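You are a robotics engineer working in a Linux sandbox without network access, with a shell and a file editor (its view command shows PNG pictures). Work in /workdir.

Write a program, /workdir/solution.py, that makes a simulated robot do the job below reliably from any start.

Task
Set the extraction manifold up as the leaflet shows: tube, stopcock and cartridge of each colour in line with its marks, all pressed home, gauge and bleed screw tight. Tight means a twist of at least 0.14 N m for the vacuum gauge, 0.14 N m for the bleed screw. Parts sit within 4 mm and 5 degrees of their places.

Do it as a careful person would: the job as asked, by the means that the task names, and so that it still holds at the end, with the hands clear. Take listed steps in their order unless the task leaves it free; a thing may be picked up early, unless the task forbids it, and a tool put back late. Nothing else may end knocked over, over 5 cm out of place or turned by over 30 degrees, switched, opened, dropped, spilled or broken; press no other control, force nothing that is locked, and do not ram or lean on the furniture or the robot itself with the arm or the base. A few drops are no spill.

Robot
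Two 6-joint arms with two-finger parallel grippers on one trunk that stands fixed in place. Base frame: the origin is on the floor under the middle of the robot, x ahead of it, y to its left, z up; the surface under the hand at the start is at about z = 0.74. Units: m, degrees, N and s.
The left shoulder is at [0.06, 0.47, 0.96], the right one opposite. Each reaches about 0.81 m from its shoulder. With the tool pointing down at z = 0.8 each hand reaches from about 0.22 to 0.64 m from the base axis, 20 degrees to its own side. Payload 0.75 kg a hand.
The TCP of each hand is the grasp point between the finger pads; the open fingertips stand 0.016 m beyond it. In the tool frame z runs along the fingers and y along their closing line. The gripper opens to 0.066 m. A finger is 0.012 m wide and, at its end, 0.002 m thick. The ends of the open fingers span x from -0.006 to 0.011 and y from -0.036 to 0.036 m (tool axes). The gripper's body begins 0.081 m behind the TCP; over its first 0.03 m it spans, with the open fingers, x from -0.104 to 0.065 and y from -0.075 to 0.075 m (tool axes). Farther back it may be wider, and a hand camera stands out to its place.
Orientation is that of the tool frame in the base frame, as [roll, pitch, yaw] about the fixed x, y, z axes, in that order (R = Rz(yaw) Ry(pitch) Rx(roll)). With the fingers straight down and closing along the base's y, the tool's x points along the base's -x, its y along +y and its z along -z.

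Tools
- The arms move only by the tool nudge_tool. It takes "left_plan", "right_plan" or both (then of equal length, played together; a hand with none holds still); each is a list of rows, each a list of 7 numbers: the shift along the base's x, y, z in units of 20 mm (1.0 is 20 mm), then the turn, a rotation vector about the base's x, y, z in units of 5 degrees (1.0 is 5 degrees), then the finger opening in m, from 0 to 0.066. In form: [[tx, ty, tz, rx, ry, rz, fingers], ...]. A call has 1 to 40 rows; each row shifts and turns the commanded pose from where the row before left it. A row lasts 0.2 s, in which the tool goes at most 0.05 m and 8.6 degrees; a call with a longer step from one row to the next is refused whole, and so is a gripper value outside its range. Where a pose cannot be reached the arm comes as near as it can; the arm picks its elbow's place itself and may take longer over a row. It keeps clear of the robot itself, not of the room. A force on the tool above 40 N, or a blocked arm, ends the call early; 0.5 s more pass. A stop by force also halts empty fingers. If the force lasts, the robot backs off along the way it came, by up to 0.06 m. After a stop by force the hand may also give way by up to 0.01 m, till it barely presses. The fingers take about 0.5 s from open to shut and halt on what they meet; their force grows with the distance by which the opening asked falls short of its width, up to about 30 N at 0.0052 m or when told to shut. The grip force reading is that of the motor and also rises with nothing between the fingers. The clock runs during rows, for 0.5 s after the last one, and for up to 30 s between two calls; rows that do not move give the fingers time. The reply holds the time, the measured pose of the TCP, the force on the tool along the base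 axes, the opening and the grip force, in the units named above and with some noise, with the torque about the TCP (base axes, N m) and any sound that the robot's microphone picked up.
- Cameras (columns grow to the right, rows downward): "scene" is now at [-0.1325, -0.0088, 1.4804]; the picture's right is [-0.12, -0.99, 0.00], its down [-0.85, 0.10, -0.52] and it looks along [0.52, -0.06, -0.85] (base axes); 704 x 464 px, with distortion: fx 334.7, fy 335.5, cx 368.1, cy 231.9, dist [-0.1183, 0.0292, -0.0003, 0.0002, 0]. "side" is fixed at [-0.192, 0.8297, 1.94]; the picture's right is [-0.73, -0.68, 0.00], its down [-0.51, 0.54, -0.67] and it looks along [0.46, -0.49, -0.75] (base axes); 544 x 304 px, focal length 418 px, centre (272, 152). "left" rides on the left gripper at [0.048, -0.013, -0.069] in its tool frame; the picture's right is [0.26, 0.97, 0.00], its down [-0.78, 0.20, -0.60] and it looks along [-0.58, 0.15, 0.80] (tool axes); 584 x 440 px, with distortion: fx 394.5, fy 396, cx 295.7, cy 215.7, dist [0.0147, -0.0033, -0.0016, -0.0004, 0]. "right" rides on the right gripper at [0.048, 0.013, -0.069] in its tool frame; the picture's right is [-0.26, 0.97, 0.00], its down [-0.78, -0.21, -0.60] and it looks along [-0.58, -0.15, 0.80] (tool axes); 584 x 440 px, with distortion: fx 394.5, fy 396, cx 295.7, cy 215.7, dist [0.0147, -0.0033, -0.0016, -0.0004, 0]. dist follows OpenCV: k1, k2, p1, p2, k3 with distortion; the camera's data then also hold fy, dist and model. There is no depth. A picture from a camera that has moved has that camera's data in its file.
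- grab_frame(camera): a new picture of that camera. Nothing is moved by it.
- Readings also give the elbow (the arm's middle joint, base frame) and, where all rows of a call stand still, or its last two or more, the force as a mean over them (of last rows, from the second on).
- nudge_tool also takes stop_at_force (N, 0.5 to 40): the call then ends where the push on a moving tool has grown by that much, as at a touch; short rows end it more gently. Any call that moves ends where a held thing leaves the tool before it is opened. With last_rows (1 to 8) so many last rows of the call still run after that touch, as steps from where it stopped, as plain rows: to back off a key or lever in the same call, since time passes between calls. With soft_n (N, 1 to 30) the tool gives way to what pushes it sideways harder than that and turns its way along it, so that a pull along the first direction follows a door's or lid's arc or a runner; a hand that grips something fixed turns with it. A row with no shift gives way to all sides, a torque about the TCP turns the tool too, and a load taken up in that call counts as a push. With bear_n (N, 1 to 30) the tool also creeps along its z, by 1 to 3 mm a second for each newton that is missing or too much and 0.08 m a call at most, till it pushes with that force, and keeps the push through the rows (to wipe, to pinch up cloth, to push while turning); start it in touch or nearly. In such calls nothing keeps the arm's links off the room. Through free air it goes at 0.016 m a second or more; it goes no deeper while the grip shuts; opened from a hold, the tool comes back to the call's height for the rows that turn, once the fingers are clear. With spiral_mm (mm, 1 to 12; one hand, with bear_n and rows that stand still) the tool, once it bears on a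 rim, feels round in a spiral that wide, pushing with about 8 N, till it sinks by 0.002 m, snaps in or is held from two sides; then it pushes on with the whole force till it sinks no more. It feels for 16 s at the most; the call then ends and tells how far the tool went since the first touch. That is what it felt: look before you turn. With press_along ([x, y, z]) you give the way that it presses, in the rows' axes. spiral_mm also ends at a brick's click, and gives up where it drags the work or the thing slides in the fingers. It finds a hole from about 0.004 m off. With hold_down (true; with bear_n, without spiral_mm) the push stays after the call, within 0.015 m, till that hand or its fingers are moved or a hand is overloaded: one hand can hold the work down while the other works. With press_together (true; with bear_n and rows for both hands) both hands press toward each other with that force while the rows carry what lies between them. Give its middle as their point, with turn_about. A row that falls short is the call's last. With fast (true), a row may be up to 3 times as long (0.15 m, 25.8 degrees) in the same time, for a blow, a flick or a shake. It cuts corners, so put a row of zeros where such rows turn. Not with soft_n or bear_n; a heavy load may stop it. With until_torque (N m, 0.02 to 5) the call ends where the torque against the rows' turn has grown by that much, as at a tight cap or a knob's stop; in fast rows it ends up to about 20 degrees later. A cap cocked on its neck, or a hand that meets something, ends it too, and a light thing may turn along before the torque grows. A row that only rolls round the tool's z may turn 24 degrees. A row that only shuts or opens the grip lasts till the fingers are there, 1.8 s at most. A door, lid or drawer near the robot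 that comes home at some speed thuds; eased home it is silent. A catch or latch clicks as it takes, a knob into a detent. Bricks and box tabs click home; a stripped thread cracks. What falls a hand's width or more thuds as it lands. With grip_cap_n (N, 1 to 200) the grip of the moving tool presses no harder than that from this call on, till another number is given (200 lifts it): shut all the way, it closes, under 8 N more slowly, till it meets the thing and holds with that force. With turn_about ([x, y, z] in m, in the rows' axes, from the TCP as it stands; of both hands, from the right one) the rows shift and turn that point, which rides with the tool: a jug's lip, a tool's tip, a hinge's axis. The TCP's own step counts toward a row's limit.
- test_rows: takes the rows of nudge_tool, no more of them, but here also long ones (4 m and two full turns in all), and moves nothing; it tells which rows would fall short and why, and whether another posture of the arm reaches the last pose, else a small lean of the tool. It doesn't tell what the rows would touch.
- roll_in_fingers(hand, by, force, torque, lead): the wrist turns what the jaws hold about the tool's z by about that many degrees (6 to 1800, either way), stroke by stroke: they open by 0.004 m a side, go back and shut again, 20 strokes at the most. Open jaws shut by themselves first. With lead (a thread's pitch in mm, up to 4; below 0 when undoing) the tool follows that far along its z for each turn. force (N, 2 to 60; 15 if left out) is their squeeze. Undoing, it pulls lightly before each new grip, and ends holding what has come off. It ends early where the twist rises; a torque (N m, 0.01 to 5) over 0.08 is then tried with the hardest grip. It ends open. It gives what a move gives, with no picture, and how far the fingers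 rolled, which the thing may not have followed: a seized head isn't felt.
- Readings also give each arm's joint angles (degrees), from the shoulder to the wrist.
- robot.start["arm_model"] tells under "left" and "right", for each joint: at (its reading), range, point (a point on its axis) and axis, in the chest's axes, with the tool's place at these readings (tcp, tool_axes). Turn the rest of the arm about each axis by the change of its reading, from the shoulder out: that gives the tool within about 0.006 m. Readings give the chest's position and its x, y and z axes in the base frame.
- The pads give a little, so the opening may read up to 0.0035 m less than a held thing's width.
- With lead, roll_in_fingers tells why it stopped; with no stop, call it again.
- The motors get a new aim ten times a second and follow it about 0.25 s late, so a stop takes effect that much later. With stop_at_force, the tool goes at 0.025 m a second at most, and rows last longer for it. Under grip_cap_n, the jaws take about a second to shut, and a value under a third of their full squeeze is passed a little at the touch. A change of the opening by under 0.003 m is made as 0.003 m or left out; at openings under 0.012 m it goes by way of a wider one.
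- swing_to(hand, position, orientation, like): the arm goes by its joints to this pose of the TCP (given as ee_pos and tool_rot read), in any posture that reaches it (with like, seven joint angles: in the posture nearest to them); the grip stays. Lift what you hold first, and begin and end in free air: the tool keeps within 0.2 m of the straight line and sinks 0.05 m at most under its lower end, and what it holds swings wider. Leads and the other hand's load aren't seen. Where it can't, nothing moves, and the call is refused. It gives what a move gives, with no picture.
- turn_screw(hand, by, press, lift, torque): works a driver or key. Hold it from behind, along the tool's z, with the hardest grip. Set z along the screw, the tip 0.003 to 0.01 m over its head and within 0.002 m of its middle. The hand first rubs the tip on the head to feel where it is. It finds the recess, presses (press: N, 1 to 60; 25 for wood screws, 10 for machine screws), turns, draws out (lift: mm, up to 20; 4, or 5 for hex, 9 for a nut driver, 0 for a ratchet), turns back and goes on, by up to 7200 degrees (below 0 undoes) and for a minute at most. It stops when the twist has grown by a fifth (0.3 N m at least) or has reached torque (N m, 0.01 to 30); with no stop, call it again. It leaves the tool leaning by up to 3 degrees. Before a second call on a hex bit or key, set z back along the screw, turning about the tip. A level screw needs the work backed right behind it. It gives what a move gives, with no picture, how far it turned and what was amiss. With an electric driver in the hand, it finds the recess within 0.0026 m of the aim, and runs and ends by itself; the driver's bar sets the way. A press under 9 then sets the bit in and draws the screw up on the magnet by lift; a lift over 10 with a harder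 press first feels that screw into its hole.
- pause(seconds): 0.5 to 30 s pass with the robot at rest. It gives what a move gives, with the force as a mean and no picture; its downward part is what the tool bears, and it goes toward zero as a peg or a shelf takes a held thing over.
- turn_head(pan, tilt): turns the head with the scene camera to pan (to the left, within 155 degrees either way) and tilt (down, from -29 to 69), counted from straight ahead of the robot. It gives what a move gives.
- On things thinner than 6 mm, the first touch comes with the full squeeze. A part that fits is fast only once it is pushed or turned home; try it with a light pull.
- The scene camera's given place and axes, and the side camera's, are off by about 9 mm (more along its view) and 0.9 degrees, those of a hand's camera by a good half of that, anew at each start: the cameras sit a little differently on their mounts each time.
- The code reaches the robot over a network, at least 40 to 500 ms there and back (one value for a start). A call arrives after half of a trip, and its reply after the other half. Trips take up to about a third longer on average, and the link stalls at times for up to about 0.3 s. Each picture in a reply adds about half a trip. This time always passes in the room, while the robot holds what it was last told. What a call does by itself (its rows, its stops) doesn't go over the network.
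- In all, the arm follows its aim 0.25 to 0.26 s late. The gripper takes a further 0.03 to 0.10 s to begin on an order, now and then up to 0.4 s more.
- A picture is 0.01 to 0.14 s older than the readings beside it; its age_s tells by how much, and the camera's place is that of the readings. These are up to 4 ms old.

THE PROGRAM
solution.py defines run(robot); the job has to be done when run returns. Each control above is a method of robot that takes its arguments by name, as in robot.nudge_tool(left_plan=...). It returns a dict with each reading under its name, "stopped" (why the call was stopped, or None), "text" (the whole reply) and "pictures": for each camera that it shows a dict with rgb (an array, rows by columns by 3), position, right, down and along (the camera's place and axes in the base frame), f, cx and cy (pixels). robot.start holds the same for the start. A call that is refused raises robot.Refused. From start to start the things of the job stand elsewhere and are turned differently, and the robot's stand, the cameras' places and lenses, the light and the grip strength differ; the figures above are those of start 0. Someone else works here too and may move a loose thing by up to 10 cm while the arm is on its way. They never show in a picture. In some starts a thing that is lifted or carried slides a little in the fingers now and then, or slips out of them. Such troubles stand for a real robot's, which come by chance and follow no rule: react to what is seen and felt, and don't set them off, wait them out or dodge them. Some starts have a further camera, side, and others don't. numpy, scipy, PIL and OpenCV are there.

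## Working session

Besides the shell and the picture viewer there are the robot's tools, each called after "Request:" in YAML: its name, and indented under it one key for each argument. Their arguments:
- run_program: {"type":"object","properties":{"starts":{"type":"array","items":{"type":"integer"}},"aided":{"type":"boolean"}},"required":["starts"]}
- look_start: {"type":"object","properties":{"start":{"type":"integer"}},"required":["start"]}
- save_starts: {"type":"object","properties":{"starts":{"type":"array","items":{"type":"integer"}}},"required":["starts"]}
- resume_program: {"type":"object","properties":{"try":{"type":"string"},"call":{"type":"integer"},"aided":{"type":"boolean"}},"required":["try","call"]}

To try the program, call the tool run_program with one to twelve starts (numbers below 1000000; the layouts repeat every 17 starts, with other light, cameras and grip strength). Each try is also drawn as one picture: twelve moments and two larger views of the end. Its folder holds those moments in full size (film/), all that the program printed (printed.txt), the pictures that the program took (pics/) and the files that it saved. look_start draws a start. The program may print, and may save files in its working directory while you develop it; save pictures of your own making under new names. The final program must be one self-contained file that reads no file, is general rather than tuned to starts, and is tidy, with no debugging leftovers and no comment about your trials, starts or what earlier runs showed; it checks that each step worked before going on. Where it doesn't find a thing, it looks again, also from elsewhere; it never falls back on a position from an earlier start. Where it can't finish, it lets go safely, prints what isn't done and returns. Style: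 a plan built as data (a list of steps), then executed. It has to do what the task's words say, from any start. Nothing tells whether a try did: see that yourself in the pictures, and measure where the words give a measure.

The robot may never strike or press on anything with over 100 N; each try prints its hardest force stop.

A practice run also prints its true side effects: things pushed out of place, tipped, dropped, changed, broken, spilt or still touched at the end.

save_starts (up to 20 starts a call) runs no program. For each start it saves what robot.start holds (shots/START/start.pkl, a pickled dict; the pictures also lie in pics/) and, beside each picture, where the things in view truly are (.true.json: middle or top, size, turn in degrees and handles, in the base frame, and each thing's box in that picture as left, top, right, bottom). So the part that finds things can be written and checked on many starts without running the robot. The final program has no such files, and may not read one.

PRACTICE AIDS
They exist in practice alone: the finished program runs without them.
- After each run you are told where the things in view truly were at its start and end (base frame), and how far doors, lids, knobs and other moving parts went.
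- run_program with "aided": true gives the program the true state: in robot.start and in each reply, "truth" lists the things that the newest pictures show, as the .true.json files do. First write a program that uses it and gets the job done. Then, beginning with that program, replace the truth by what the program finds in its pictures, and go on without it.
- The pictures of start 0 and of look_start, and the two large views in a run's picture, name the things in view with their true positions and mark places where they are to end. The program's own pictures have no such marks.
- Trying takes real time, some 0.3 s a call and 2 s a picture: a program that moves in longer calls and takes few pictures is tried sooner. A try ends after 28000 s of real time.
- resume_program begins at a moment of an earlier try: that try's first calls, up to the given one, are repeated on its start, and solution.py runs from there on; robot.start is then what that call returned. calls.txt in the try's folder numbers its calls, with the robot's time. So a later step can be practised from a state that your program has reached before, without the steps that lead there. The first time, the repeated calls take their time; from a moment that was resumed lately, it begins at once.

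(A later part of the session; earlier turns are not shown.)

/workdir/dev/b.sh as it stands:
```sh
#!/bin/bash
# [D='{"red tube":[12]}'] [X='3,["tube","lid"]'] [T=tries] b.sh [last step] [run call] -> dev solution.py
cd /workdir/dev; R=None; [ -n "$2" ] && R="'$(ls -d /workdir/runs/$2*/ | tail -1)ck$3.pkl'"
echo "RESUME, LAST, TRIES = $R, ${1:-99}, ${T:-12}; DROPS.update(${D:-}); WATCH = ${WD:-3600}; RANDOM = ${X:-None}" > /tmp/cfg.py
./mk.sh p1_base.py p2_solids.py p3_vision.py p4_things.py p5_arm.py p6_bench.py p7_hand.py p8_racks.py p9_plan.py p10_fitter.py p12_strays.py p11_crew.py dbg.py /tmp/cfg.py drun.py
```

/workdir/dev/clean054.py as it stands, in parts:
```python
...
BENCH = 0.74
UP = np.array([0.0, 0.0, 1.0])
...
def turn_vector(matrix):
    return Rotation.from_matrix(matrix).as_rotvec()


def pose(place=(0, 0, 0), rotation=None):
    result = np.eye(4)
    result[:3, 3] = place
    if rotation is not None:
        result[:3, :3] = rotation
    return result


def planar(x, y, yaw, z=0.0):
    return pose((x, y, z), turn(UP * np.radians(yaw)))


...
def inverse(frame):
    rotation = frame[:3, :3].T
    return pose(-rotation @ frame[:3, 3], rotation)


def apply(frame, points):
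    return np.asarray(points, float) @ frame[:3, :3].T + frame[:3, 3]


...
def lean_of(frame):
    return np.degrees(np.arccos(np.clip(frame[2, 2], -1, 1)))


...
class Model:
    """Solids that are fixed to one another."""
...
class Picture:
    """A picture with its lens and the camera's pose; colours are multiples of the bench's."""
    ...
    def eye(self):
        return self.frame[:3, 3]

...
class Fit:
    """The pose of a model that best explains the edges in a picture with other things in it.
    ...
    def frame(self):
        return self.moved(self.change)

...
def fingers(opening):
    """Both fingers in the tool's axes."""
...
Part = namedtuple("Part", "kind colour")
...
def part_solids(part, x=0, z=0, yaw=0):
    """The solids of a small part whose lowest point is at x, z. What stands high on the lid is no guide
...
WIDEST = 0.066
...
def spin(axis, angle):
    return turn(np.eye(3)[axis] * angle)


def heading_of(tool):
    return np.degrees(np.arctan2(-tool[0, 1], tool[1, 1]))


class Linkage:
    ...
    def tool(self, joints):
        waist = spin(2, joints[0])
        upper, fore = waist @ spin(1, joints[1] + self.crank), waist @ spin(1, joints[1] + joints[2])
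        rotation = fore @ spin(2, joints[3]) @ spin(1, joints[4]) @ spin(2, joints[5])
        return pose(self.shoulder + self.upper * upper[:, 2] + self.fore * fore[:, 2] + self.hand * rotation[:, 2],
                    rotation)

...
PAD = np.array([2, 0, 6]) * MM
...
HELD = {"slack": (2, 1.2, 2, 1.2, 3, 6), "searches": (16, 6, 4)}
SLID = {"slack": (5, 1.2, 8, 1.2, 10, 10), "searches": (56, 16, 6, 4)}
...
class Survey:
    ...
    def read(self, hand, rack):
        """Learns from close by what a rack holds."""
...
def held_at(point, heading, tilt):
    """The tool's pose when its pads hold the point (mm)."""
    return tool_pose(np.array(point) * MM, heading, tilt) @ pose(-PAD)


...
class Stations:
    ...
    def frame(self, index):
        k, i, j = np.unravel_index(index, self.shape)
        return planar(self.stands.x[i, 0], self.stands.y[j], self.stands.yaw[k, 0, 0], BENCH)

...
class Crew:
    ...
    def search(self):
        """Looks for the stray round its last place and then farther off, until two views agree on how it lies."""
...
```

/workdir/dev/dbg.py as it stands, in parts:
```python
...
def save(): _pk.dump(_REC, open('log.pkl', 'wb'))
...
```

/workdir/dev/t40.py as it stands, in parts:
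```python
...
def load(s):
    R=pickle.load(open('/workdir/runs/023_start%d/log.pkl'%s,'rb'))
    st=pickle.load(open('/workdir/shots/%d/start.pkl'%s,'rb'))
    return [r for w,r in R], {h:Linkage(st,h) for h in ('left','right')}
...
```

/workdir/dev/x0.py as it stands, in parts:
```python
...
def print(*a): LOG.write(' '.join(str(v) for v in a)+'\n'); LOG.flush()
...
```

```bash
cd /workdir/runs/054_start122; ls pics | grep png | sed -n '60,130p' | tr '\n' ' '; cat /workdir/dev/mont.py; cat /workdir/dev/drun.py; cat /workdir/dev/dbg.py
```

```text
172_left.png 174_left.png 178_left.png 183_left.png 185_left.png 187_left.png 190_left.png 192_left.png 195_left.png 197_left.png 199_left.png 205_left.png 207_left.png 210_left.png 212_left.png 216_left.png 218_left.png 220_left.png 226_left.png 228_left.png 230_left.png 233_left.png 237_left.png 239_left.png 241_left.png 243_left.png 245_left.png 253_left.png 255_left.png 257_left.png 261_left.png 263_left.png 265_left.png 270_left.png 272_left.png 274_left.png 276_left.png 278_left.png 286_left.png 288_left.png 290_left.png 294_left.png 297_left.png 299_left.png 301_left.png 304_left.png 307_left.png 309_left.png 312_left.png 314_left.png 316_left.png 321_left.png 323_left.png 325_left.png 327_left.png 332_left.png 335_left.png 339_left.png 341_left.png 345_left.png 347_left.png 352_left.png 354_left.png 356_left.png 358_left.png 363_left.png 365_left.png 368_left.png 370_left.png 372_left.png 378_left.png import sys,pickle,glob
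from PIL import Image,ImageDraw
run=sorted(glob.glob('/workdir/runs/%s*'%sys.argv[1]))[-1]; sc=float(sys.argv[2]); cols=int(sys.argv[3]); sel=sys.argv[4:]
log=pickle.load(open(run+'/log.pkl','rb')); ims=[]
for tag,r in log:
    for c,p in r.get('pictures',{}).items():
        if sel and tag not in sel: continue
        im=Image.fromarray(p['rgb']); im=im.rotate(180) if c in('left','right') else im
        im=im.resize((int(im.width*sc),int(im.height*sc)),Image.LANCZOS); ImageDraw.Draw(im).text((4,4),tag,fill='yellow'); ims.append(im)
w=max(i.width for i in ims);h=max(i.height for i in ims)
M=Image.new('RGB',(w*cols,h*((len(ims)+cols-1)//cols)))
for i,im in enumerate(ims): M.paste(im,((i%cols)*w,(i//cols)*h))
M.save('/tmp/a.png'); print(len(ims),M.size)
def restore(robot):
    class U(_pk.Unpickler):
        def persistent_load(self, p): return robot if p == 'robot' else globals()[p]
    crew, s = U(open(RESUME, 'rb')).load(); _S.update(s, grabs=0); b = crew.bench
    for h in crew.hands: h.__dict__.setdefault('drags', [4.0])
    if hasattr(b, 'bare'): b.ground = cv2.erode(b.bare, np.ones((5, 5))); crew.aside = []
    b.__dict__.setdefault('stray', None); crew.swings = list(getattr(crew, 'swings', (-15, 75, -35, 35, -75, 15))); crew.__dict__.setdefault('mapped', True)
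    for t in b.things: t._models = {}
    for h in crew.hands:
        if h.linkage.limits[4, 0] < 0: h.linkage.limits += np.radians([8, -8]); h.linkage.limits[3], h.linkage.limits[4, 0] = np.radians((-120, 120)), np.radians(10)
    return crew
def _alarm(*a): raise RuntimeError('watchdog')
def run(robot):
    import signal; signal.signal(signal.SIGALRM, _alarm); signal.alarm(int(WATCH))
    robot = Spy(robot); crew = restore(robot) if RESUME else Crew(robot); first = _S.get('step', 0); trouble = None
    if RANDOM: random_drops(robot, *RANDOM)
    if RESUME: c = make_carrier(); crew.bench.carrier.solids, crew.bench.carrier.own_probes, crew.bench.carrier._models = c.solids, c.own_probes, {}
    h = crew.holder
    if h and h.width < 3 * MM:
        e, h.load, h.choice = h.choice.errand, None, None; crew.bench.lose(e.source, e.part, h.tool[:3, 3]); trouble = Trouble('old drop')
    for i, (words, step, *args) in list(enumerate(PLAN))[first:LAST]:
        _S['step'] = i; log('######', i, words); checkpoint(crew)
        for attempt in range(TRIES):
            try:
                if trouble: crew.recover(trouble)
                trouble = None; step(crew, *args); break
            except Trouble as t:
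                trouble = t; log('TROUBLE', type(t).__name__, t, '@', _tb()); checkpoint(crew)
            except Exception:
                log('CRASH', repr(_sys.exc_info()[1]), _tb()); print('crashed in', words); _dump(); return
        else: print('failed in', words, trouble); _dump(); return
    _dump(); log('DONE')
def _tb():
    import traceback; return '<'.join('%s:%d' % (f.name, f.lineno) for f in traceback.extract_tb(_sys.exc_info()[2])[:0:-1])
def _dump(): _P(open('fits.pkl', 'wb')).dump(_REC)
import pickle as _pk, time as _time, os as _os, sys as _sys
np.set_printoptions(precision=3, suppress=True, linewidth=200)
Cylinder.through = 0
_LOG = open('log.txt', 'w'); _REC = []; _S = {'n': 0, 'calls': 0, 'clock': 0.0, 'grabs': 0}
def log(*a): _LOG.write('[%d %.0fs] ' % (_S['calls'], _S['clock']) + ' '.join(str(v) for v in a) + '\n'); _LOG.flush()
def rec(tag, r): _REC.append((tag, r))
def save(): _pk.dump(_REC, open('log.pkl', 'wb'))
def fmt(f): return '(%.1f %.1f %.1f|%.1f %.1f %.1f)' % (*f[:3, 3] * 1e3, *np.degrees(turn_vector(f[:3, :3])))
def _who():
    f, o = _sys._getframe(2), []
    while f and len(o) < 4:
        if f.f_code.co_name[0] not in '<_' and f.f_code.co_name not in ('send', 'glide', 'reach', 'run', 'fit_at'): o.append(f.f_code.co_name)
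        f = f.f_back
    return '<'.join(o)
_fit0 = Fit.__init__
def _fit(self, picture, model, others, guess, *a, **k):
    _fit0(self, picture, model, others, guess, *a, **k)
    if not hasattr(picture, 'n'): _S['n'] += 1; picture.n = _S['n']; picture.drawn = []
    m = self.matches; who = _who()
    if 'make_out' in who: return
    log('   fit p%d %s s%.2f w%.2f d%.2f n%d ch' % (picture.n, who, self.support, self.weakest, self.doubt * 1e3, m.count), (self.change[:3] * 1e3).round(1), np.degrees(self.change[3:]).round(1))
    if 'read_rack' not in who and 'make_out' not in who: _REC.append(dict(n=picture.n, k=_S['grabs'] - 1, call=_S['calls'], who=who, frame=picture.frame.copy(), bench=picture.bench, model=model, others=others, guess=guess, a=a, kw=k, result=self.frame, truth=_S.get('last', {}).get('truth')))
    if 'read_rack' in who and self.support < 0.75: return
    e, q = self._nearest(m.predict(self.frame), 1.0)
    picture.drawn.append((picture.project(apply(self.frame, m.points)), e, q))
    im = np.clip(picture.colours * picture.bench * (170 / picture.bench.mean()), 0, 255).astype('uint8')
    for px, e, q in picture.drawn:
        for p, ee, qq in zip(px, e, q):
            cv2.circle(im, tuple(int(v) for v in np.clip(p, -99, 999) * 16), 12, (0, 255, 0) if abs(ee) < 1.5 and qq > 0.12 else (255, 0, 0) if qq > 0.12 else (0, 200, 255), -1, cv2.LINE_AA, 4)
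    im = np.ascontiguousarray(im[::-1, ::-1, ::-1]); cv2.putText(im, 'p%d c%d %s' % (picture.n, _S['calls'], who), (4, 14), 0, 0.42, (0, 255, 255), 1, cv2.LINE_AA)
    cv2.imwrite('p%03d.jpg' % picture.n, im, [1, 88])
Fit.__init__ = _fit
class Spy:
    def __init__(self, robot): self._r = robot
    def __getattr__(self, name):
        f = getattr(self._r, name)
        if name in ('start', 'Refused'): return f
        def call(*a, **k):
            plan = next((x for x in k if x.endswith('_plan')), None); left = _S.get('drop')
            if plan and left is not None and plan[:-5] == _S['dropper'] and k[plan][0][6] == 0:
                rows = k[plan]; _S['drop'] -= len(rows)
                if _S['drop'] < 0:
                    _S['drop'] = None; wide = min(_S['held'] + 0.012, 0.066)
                    f(**{plan: rows[:left] + [[*w[:6], wide] for w in rows[left:left + 2]][:40 - left]}); _S['calls'] += 1
                    r = dict(f(**{plan: [[0.0] * 7]}), stopped='forced drop'); _S['calls'] += 1; _S['last'] = r; log('FORCED DROP')
                    return r
            r = f(*a, **k); _S['calls'] += 1; _S['clock'] = r.get('clock', _S['clock']); _S['last'] = r
            _S['grabs'] += name == 'grab_frame'
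            if name == 'grab_frame' and 'heard' in r['text']: log('GRAB HEARD', [l for l in r['text'].split('\n') if 'heard' in l])
            if name != 'grab_frame':
                h = 'left' if 'left_plan' in k or k.get('hand') == 'left' else 'right'; rows = k.get(h + '_plan', [])
                o = {x: v for x, v in k.items() if not x.endswith('plan')}
                extra = [l[:150] for l in dict.fromkeys(r['text'].split('\n')) if not l.startswith(('left_', 'right_', 'clock', 'chest', 'head', 'left joints', 'right joints', 'stops so far'))]
                log('   ', name[:5], h[0], len(rows), _who(), o or '', 'F', np.array(r[h + '_contact_force']), 'w%.1f' % (r[h + '_grip_width'] * 1e3), 'z%.1f' % (r[h + '_ee_pos'][2] * 1e3), *extra)
            return r
        return call
_glide0 = Arm.glide
def _glide(self, *t, **k):
    r = _glide0(self, *t, **k); e = self.tool[:3, 3] - t[-1][:3, 3]
    log('      miss', (e * 1e3).round(1), np.degrees(turn_vector(self.tool[:3, :3] @ t[-1][:3, :3].T)).round(1), *(('sag', np.degrees(self.sag).round(2), 'play', np.degrees(self.play).round(2)) if _S.get('kf') else ()))
    return r
Arm.glide = _glide
def truth(*names):
    for t in _S['last'].get('truth', []):
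        if any(n.replace(' tube', ' collection').replace('black ', '').replace('brass ', '').replace(' cartridge', ' ') in t['name'] and n.split()[-1] in t['name'] for n in names): log('   TRUE', t['name'], *[t.get(k) for k in ('centre', 'yaw', 'tilt', 'foot_top_z')])

def rel(a, b):
    b = b.replace(' tube', ' collection')
    T = [[t for t in _S['last'].get('truth', []) if n in t['name']] for n in (a, b)]
    if T[0] and T[1]:
        p, q = T[0][0], T[1][0]; f = planar(*p['centre'][:2], p['yaw'], BENCH)
        log('   TRUE', b, 'in', a, (apply(inverse(f), q['centre']) * 1e3).round(1), 'yaw', wrap(q['yaw'] - p['yaw']), 'tilts', p.get('tilt'), q.get('tilt'), 'foot', q['foot_top_z'], 'base', p['centre'], p['yaw'])
    else: log('   TRUE unseen', a, b)

DROPS = {}
def random_drops(robot, n, kinds):
    g = np.random.default_rng(int(abs(robot.start['left_ee_pos'][0] * 1e4 + robot.start['right_ee_pos'][1] * 3e5)))
    for kind in g.choice(kinds, n, replace=n > len(kinds)):
        DROPS.setdefault(g.choice(COLOURS) + ' ' + kind if kind in BANDS else str(kind), []).append(int(g.integers(4, 27)))
    log('DROPS', DROPS)
_close0 = Fitter.close_on
def _close(self, name, *a):
    _close0(self, name, *a); _S['held'] = self.width; todo = DROPS.get(name)
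    if todo and 'tighten' not in _who() + _sys._getframe(1).f_code.co_name: _S['drop'], _S['dropper'] = todo.pop(0), self.side
Fitter.close_on = _close
_let0 = Fitter.let_go
def _let(self, *a, **k): _S['drop'] = None; _let0(self, *a, **k)
Fitter.let_go = _let
_make0 = make_out
def make_out(bench, views):
    frame = _make0(bench, views); st = bench.stray
    _REC.append(dict(n=-2, ks=[v.k for v in views], frames=[v.picture.frame for v in views], bench=views[0].picture.bench, scenes=[v.scene for v in views], name=st.name, part=next(iter(st.holds), None), result=frame, call=_S['calls'], truth=_S['last'].get('truth'), things=[(t.name, t.frame, dict(t.holds)) for t in bench.things], ground=bench.ground))
    return frame
_sur0 = Surplus.__init__
def _sur(self, *a, **k): _sur0(self, *a, **k); self.k = _S['grabs'] - 1
Surplus.__init__ = _sur
class _P(_pk.Pickler):
    def persistent_id(self, o):
        if isinstance(o, Spy): return 'robot'
        if isinstance(o, type) and globals().get(o.__name__) is o: return o.__name__
def checkpoint(crew):
    _P(open('ck%d.pkl' % _S['calls'], 'wb')).dump((crew, dict(_S, last={})))
    log('CK', _S['calls'], 'step', _S['step'])
```

```bash
cd /workdir/dev; cat > pm.py <<'EOF'
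import sys,glob
from PIL import Image,ImageDraw
run=sorted(glob.glob('/workdir/runs/%s*'%sys.argv[1]))[-1]; cols=int(sys.argv[2]); sc=float(sys.argv[3])
lo,hi=int(sys.argv[4]),int(sys.argv[5]); st=int(sys.argv[6]) if len(sys.argv)>6 else 1
fs=[f for f in sorted(glob.glob(run+'/pics/*.png')) if lo<=int(f.split('/')[-1].split('_')[0])<=hi][::st]
ims=[]
for f in fs:
    im=Image.open(f).convert('RGB'); im=im.rotate(180) if 'scene' not in f and 'side' not in f else im
    im=im.resize((int(584*sc),int(440*sc)),Image.LANCZOS); ImageDraw.Draw(im).text((4,4),f.split('/')[-1],fill='yellow'); ims.append(im)
w,h=ims[0].size; M=Image.new('RGB',(w*cols,h*((len(ims)+cols-1)//cols)))
for i,im in enumerate(ims): M.paste(im,((i%cols)*w,(i//cols)*h))
M.save('/tmp/a.png'); print(len(ims),M.size)
EOF
python pm.py 054_start122 4 0.62 150 210
```

```text
22 (1448, 1632)
```

View /tmp/a.png

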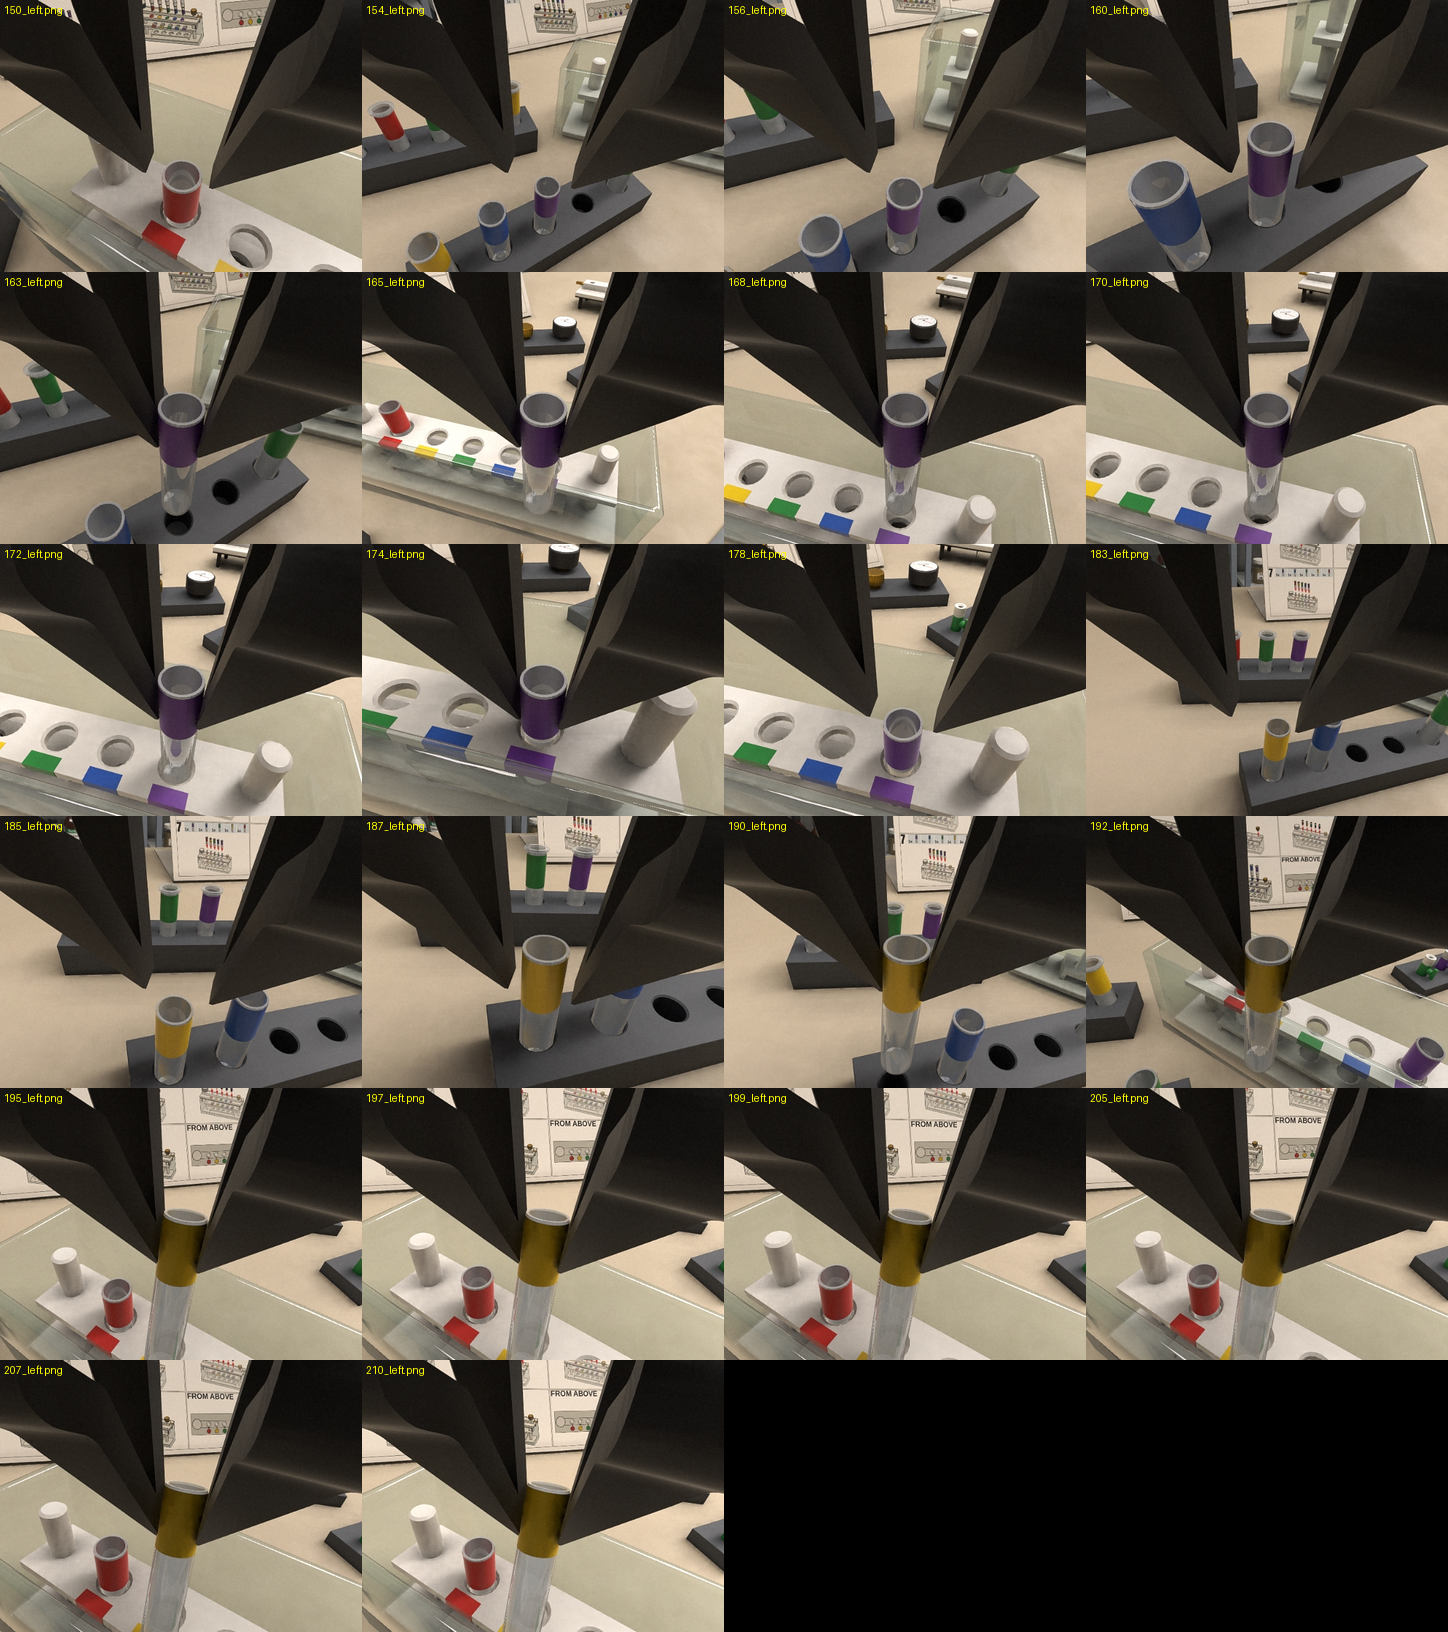

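```bash
cd /workdir/dev; python pm.py 054_start122 5 0.45 212 735 12; T=3 WD=900 ./b.sh 5
```

```text
16 (1310, 792)
```

View /tmp/a.png

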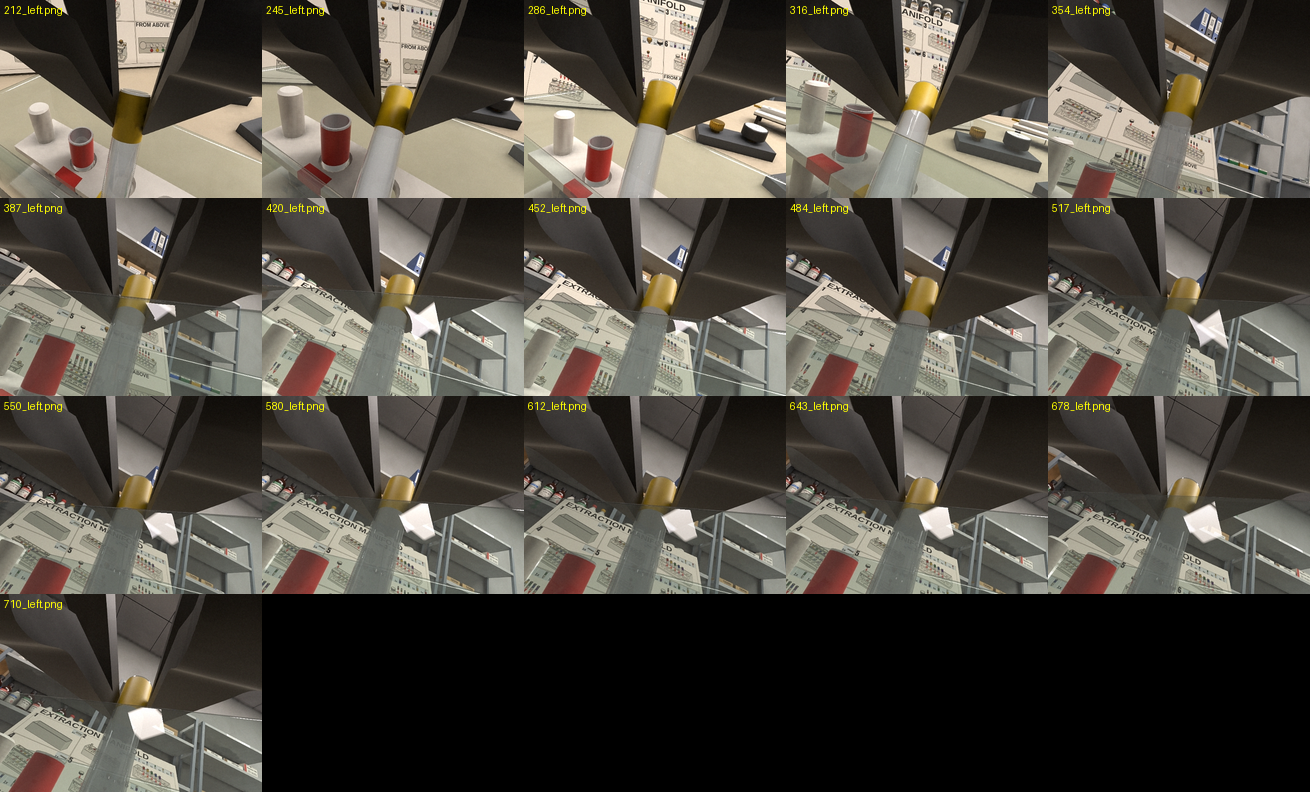

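Request:
run_program:
  starts: [122]
  aided: true

```text
start 122: the program ran to its end; ended at 400 s after 229 calls; force stops 0; side effects: none; picture: runs/055_start122/film.png
truly, at the start (base frame, m): manifold tank middle [0.423, 0.066, 0.787], turned 169.0 degrees; tube carrier middle [0.314, 0.318, 0.782], turned -91.0 degrees; manifold lid middle [0.345, -0.202, 0.765], turned 80.0 degrees; red collection tube middle [0.409, 0.211, 0.781], turned -92.0 degrees; yellow collection tube middle [0.414, 0.322, 0.781], turned -92.0 degrees; green collection tube middle [0.408, 0.174, 0.781], turned -92.0 degrees; blue collection tube middle [0.412, 0.285, 0.781], turned -92.0 degrees; purple collection tube middle [0.411, 0.248, 0.781], turned -92.0 degrees; red stopcock middle [0.473, -0.22, 0.766], turned -88.0 degrees; red cartridge middle [0.547, 0.323, 0.781], turned -102.0 degrees; yellow stopcock middle [0.475, -0.257, 0.766], turned -88.0 degrees; yellow cartridge middle [0.524, 0.214, 0.781], turned -102.0 degrees; green stopcock middle [0.471, -0.146, 0.766], turned -88.0 degrees; green cartridge middle [0.539, 0.287, 0.781], turned -102.0 degrees; blue stopcock middle [0.476, -0.294, 0.766], turned -88.0 degrees; blue cartridge middle [0.555, 0.359, 0.781], turned -102.0 degrees
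truly, at the end (base frame, m): manifold tank middle [0.424, 0.053, 0.787], turned -141.0 degrees; tube carrier middle [0.425, 0.054, 0.788], turned -141.0 degrees; manifold lid middle [0.588, -0.397, 0.765], turned 46.0 degrees; red collection tube middle [0.478, 0.096, 0.787], turned -83.0 degrees; yellow collection tube middle [0.452, 0.075, 0.787], turned -98.0 degrees; green collection tube middle [0.426, 0.053, 0.788], turned -96.0 degrees; blue collection tube middle [0.399, 0.032, 0.787], turned -128.0 degrees; purple collection tube middle [0.373, 0.01, 0.787], turned -119.0 degrees; red stopcock middle [0.473, -0.22, 0.766], turned -88.0 degrees; red cartridge middle [0.547, 0.323, 0.781], turned -102.0 degrees; yellow stopcock middle [0.475, -0.257, 0.766], turned -88.0 degrees; yellow cartridge middle [0.524, 0.214, 0.781], turned -102.0 degrees; green stopcock middle [0.471, -0.146, 0.766], turned -88.0 degrees; green cartridge middle [0.539, 0.287, 0.781], turned -102.0 degrees; blue stopcock middle [0.476, -0.294, 0.766], turned -88.0 degrees; blue cartridge middle [0.555, 0.359, 0.781], turned -102.0 degrees
```

```bash
cd /workdir/dev; cat /workdir/runs/054_start122/pics/192_left.json | head -c 700; echo; cat > t100.py <<'EOF'
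import json,glob,numpy as np,sys
src=open('clean054.py').read(); exec(src)
d='/workdir/runs/054_start122/pics/'
def cam(n):
    j=json.load(open(d+'%03d_left.json'%n)); return pose(j['position'],Rotation.from_matrix(np.column_stack([j['right'],j['down'],j['along']])).as_matrix())
m=pose([0.048,-0.013,-0.069],Rotation.from_matrix(np.column_stack([[0.26,0.97,0],[-0.78,0.2,-0.6],[-0.58,0.15,0.8]])).as_matrix())
for a,ns,p in ((160,(163,165,168,170,172,174),(0.411,0.248)),(187,(190,192,195,197,199,205),(0.414,0.322))):
    t0=cam(a)@inverse(m); foot=apply(t0,PAD)-UP*0.067; g=apply(inverse(t0),foot); print('tilt',180-lean_of(t0),'true',p,'read',foot)
    tank=planar(0.449,0.016,-126,BENCH)
    for n in ns:
        t=cam(n)@inverse(m); f=apply(t,g)-foot+np.r_[p,BENCH+0.004]
        print(n,'foot in tank',(apply(inverse(tank),f)*1e3).round(0),'tilt %.0f head %.0f'%(180-lean_of(t),heading_of(t)),'tcp',t[:3,3].round(3))
EOF
python t100.py; sed -n '176,196p' /workdir/runs/054_start122/calls.txt | tr '\n' ';'
```

```text
{"position": [0.3287, 0.1415, 0.9591], "right": [0.2774, 0.951, -0.137], "down": [0.6197, -0.0681, 0.7819], "along": [0.7342, -0.3017, -0.6082], "f": 394.5, "cx": 295.7, "cy": 215.7, "fy": 396.0, "dist": [0.0147, -0.0033, -0.0016, -0.0004, 0], "model": "radial", "age_s": 0.028}
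tilt 10.0086161113814 true (0.411, 0.248) read [0.41241173 0.24934242 0.74489225]
163 foot in tank [-165. -167.   52.] tilt 10 head -42 tcp [0.413 0.248 0.866]
165 foot in tank [  47. -111.   95.] tilt 9 head -46 tcp [0.335 0.044 0.909]
168 foot in tank [ 56. -63.  72.] tilt 9 head -46 tcp [0.369 0.009 0.887]
170 foot in tank [ 57. -61.  61.] tilt 10 head -46 tcp [0.37  0.007 0.875]
172 foot in tank [ 57. -61.  46.] tilt 10 head -46 tcp [0.37  0.007 0.86 ]
174 foot in tank [ 56. -60.  10.] tilt 10 head -46 tcp [0.371 0.007 0.824]
tilt 17.65374228571025 true (0.414, 0.322) read [0.41521292 0.32603129 0.74458376]
190 foot in tank [-225. -207.   53.] tilt 18 head -27 tcp [0.415 0.324 0.867]
192 foot in tank [ -41. -106.   92.] tilt 17 head -30 tcp [0.39  0.116 0.906]
195 foot in tank [-39. -35.  72.] tilt 17 head -31 tcp [0.447 0.073 0.885]
197 foot in tank [-41. -33.  60.] tilt 18 head -31 tcp [0.449 0.075 0.874]
199 foot in tank [-40. -29.  56.] tilt 19 head -31 tcp [0.451 0.073 0.87 ]
205 foot in tank [-41. -35.  61.] tilt 17 head -31 tcp [0.449 0.075 0.875]
176 331.4 s nudge_tool;177 331.5 s grab_frame;178 333.0 s nudge_tool;179 334.1 s nudge_tool;180 334.2 s grab_frame;181 336.0 s nudge_tool;182 336.0 s grab_frame;183 337.5 s nudge_tool;184 338.7 s nudge_tool;185 338.8 s grab_frame;186 340.7 s nudge_tool;187 340.8 s grab_frame;188 343.7 s nudge_tool;189 343.7 s grab_frame;190 346.4 s nudge_tool;191 347.6 s nudge_tool;192 348.8 s nudge_tool;193 349.9 s nudge_tool;194 351.1 s nudge_tool;195 351.2 s grab_frame;196 352.6 s nudge_tool;
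```

```bash
cd /workdir/dev; cat > t101.py <<'EOF'
import re,glob,numpy as np,collections
R=collections.defaultdict(list)
for d in sorted(glob.glob('/workdir/runs/0[45]*/log.txt')):
    name=None
    for l in open(d):
        m=re.search(r'===== (?:\w+ )?(carrier|tube|lid|gauge|screw|stopcock|cartridge)',l)
        if m: name=m[1]
        if 'RESCUE' in l: name='rescue'
        m=re.search(r'slid \((\S+) (\S+) (\S+)\|(\S+) (\S+) (\S+)\)',l)
        if m and name: R[name].append((np.hypot(float(m[4]),float(m[5])),d.split('/')[-2],l.split(']')[0][1:]))
for k,v in R.items():
    a=np.array([x[0] for x in v]); print(k,len(a),np.percentile(a,[50,90,99]).round(1),[(round(x[0]),x[1],x[2].split()[0]) for x in sorted(v)[::-1][:6]])
EOF
python t101.py; cat > t102.py <<'EOF'
import json,glob,numpy as np,sys,time
from PIL import Image
exec(open('clean054.py').read())
d='/workdir/runs/054_start122/pics/'
def data(n):
    j=json.load(open(d+'%03d_left.json'%n)); j['rgb']=np.array(Image.open(d+'%03d_left.png'%n).convert('RGB')); return j
m=pose([0.048,-0.013,-0.069],Rotation.from_matrix(np.column_stack([[0.26,0.97,0],[-0.78,0.2,-0.6],[-0.58,0.15,0.8]])).as_matrix())
p=Picture(data(0)); p.frame=m
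f=Fit(p,fingers(WIDEST),[],np.eye(4),(8,8,8,.7,.7,.7),searches=(64,24,8,4)); mount=inverse(f.frame)@m; bc=p.bench
model=Model(part_solids(Part('tube','yellow'))); taken=inverse(held_at((0,0,67),0,17))
for n in (190,192,195,197,205,212,245,286,316):
    j=data(n); tool=Picture(j).frame@inverse(m); pic=Picture(j,tool@mount,bc); out=[]
    def fit_at(guess,manner):
        return Fit(pic,model,[(fingers(0.0145),tool)],tool@guess,pivot=apply(inverse(guess),PAD),axes=spin(2,np.radians(heading_of(inverse(guess)))),**manner)
    t=time.time()
    for a,man in ((0,HELD),(0,SLID),(20,SLID),(-20,SLID),(40,SLID),(-40,SLID),(60,SLID)):
        g=pose(PAD,spin(1,np.radians(a)))@pose(-PAD)@taken
        f=fit_at(g,man); rel=inverse(tool)@f.frame@inverse(taken)
        out.append('%d: s%.2f w%.2f p%.0f dz%.0f'%(a,f.support,f.weakest,np.degrees(turn_vector(rel[:3,:3])[1]),apply(inverse(f.frame)@tool,PAD)[2]*1e3-67))
    print(n,' | '.join(out),'%.1fs'%(time.time()-t))
EOF
python t102.py
```

```text
carrier 33 [0.9 1.6 2.2] [(2, '047_start70', '94'), (2, '047_start72', '90'), (2, '047_start78', '59'), (2, '052_start68', '72'), (2, '053_start104', '79'), (1, '052_start84', '94')]
tube 351 [ 1.3  2.8 11.4] [(16, '047_start68', '205'), (16, '047_start68', '203'), (12, '055_start122', '122'), (12, '055_start122', '124'), (11, '052_start82', '104'), (11, '052_start82', '102')]
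lid 32 [ 1.2  9.9 11.6] [(12, '053_start105', '281'), (11, '052_start84', '263'), (11, '053_start105', '266'), (10, '052_start84', '248'), (4, '047_start70', '266'), (3, '047_start78', '289')]
gauge 35 [0.5 2.3 5.2] [(6, '053_start110', '287'), (4, '053_start108', '270'), (3, '052_start73', '276'), (3, '053_start107', '273'), (2, '047_start80', '293'), (1, '053_start111', '284')]
screw 30 [0.3 3.8 5.1] [(5, '047_start72', '359'), (5, '047_start68', '360'), (4, '053_start109', '341'), (4, '047_start80', '416'), (3, '052_start68', '363'), (3, '047_start78', '400')]
stopcock 295 [0.6 1.2 2.4] [(3, '053_start108', '530'), (2, '053_start110', '535'), (2, '053_start108', '464'), (2, '053_start110', '537'), (2, '047_start72', '540'), (2, '047_start78', '732')]
cartridge 322 [0.6 1.7 5. ] [(5, '053_start108', '661'), (5, '053_start108', '659'), (5, '053_start108', '663'), (5, '053_start108', '711'), (5, '053_start108', '709'), (5, '053_start106', '653')]
rescue 47 [0.9 4.2 8. ] [(8, '047_start74', '719'), (8, '047_start74', '721'), (8, '047_start74', '730'), (7, '047_start74', '732'), (6, '047_start80', '389'), (3, '053_start100', '304')]
190 0: s0.83 w0.70 p0 dz-1 | 0: s0.82 w0.47 p-0 dz-1 | 20: s0.82 w0.48 p1 dz-0 | -20: s0.78 w0.33 p-1 dz-2 | 40: s0.31 w0.20 p40 dz-3 | -40: s0.00 w0.00 p-39 dz0 | 60: s0.39 w0.23 p59 dz0 0.2s
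192 0: s0.77 w0.70 p-1 dz-0 | 0: s0.73 w0.53 p-1 dz-1 | 20: s0.41 w0.08 p15 dz-2 | -20: s0.66 w0.31 p-2 dz-2 | 40: s0.41 w0.22 p40 dz-3 | -40: s0.02 w0.01 p-39 dz0 | 60: s0.33 w0.24 p58 dz9 0.2s
195 0: s0.40 w0.10 p0 dz-0 | 0: s0.49 w0.20 p6 dz0 | 20: s0.84 w0.67 p20 dz-1 | -20: s0.37 w0.16 p-9 dz-2 | 40: s0.84 w0.69 p22 dz-0 | -40: s0.28 w0.05 p-32 dz0 | 60: s0.37 w0.22 p60 dz1 0.2s
197 0: s0.41 w0.15 p0 dz-0 | 0: s0.50 w0.12 p7 dz-1 | 20: s0.83 w0.67 p20 dz-1 | -20: s0.35 w0.14 p-10 dz-2 | 40: s0.83 w0.69 p22 dz-0 | -40: s0.35 w0.07 p-34 dz-1 | 60: s0.34 w0.16 p61 dz1 0.2s
205 0: s0.40 w0.18 p0 dz-0 | 0: s0.46 w0.13 p7 dz-2 | 20: s0.82 w0.68 p21 dz-1 | -20: s0.32 w0.13 p-12 dz-3 | 40: s0.80 w0.67 p24 dz-0 | -40: s0.27 w0.06 p-34 dz-1 | 60: s0.38 w0.28 p59 dz0 0.2s
212 0: s0.24 w0.11 p-0 dz-0 | 0: s0.35 w0.09 p7 dz-3 | 20: s0.80 w0.34 p28 dz-2 | -20: s0.25 w0.08 p-12 dz-2 | 40: s0.84 w0.80 p30 dz-2 | -40: s0.26 w0.01 p-34 dz-0 | 60: s0.38 w0.22 p61 dz-1 0.2s
245 0: s0.23 w0.08 p0 dz-0 | 0: s0.21 w0.11 p6 dz-10 | 20: s0.43 w0.11 p28 dz-7 | -20: s0.21 w0.09 p-22 dz-4 | 40: s0.43 w0.16 p42 dz-5 | -40: s0.16 w0.01 p-38 dz-1 | 60: s0.62 w0.10 p60 dz-6 0.2s
286 0: s0.20 w0.07 p-0 dz-0 | 0: s0.41 w0.28 p7 dz-12 | 20: s0.58 w0.36 p29 dz-12 | -20: s0.21 w0.06 p-21 dz-5 | 40: s0.47 w0.20 p40 dz-7 | -40: s0.19 w0.06 p-40 dz-0 | 60: s0.73 w0.50 p57 dz-9 0.2s
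316 0: s0.27 w0.16 p0 dz-0 | 0: s0.25 w0.15 p-1 dz-2 | 20: s0.35 w0.07 p25 dz-6 | -20: s0.18 w0.11 p-20 dz-4 | 40: s0.32 w0.14 p43 dz-5 | -40: s0.12 w0.12 p-39 dz-4 | 60: s0.55 w0.23 p64 dz-5 0.2s
```

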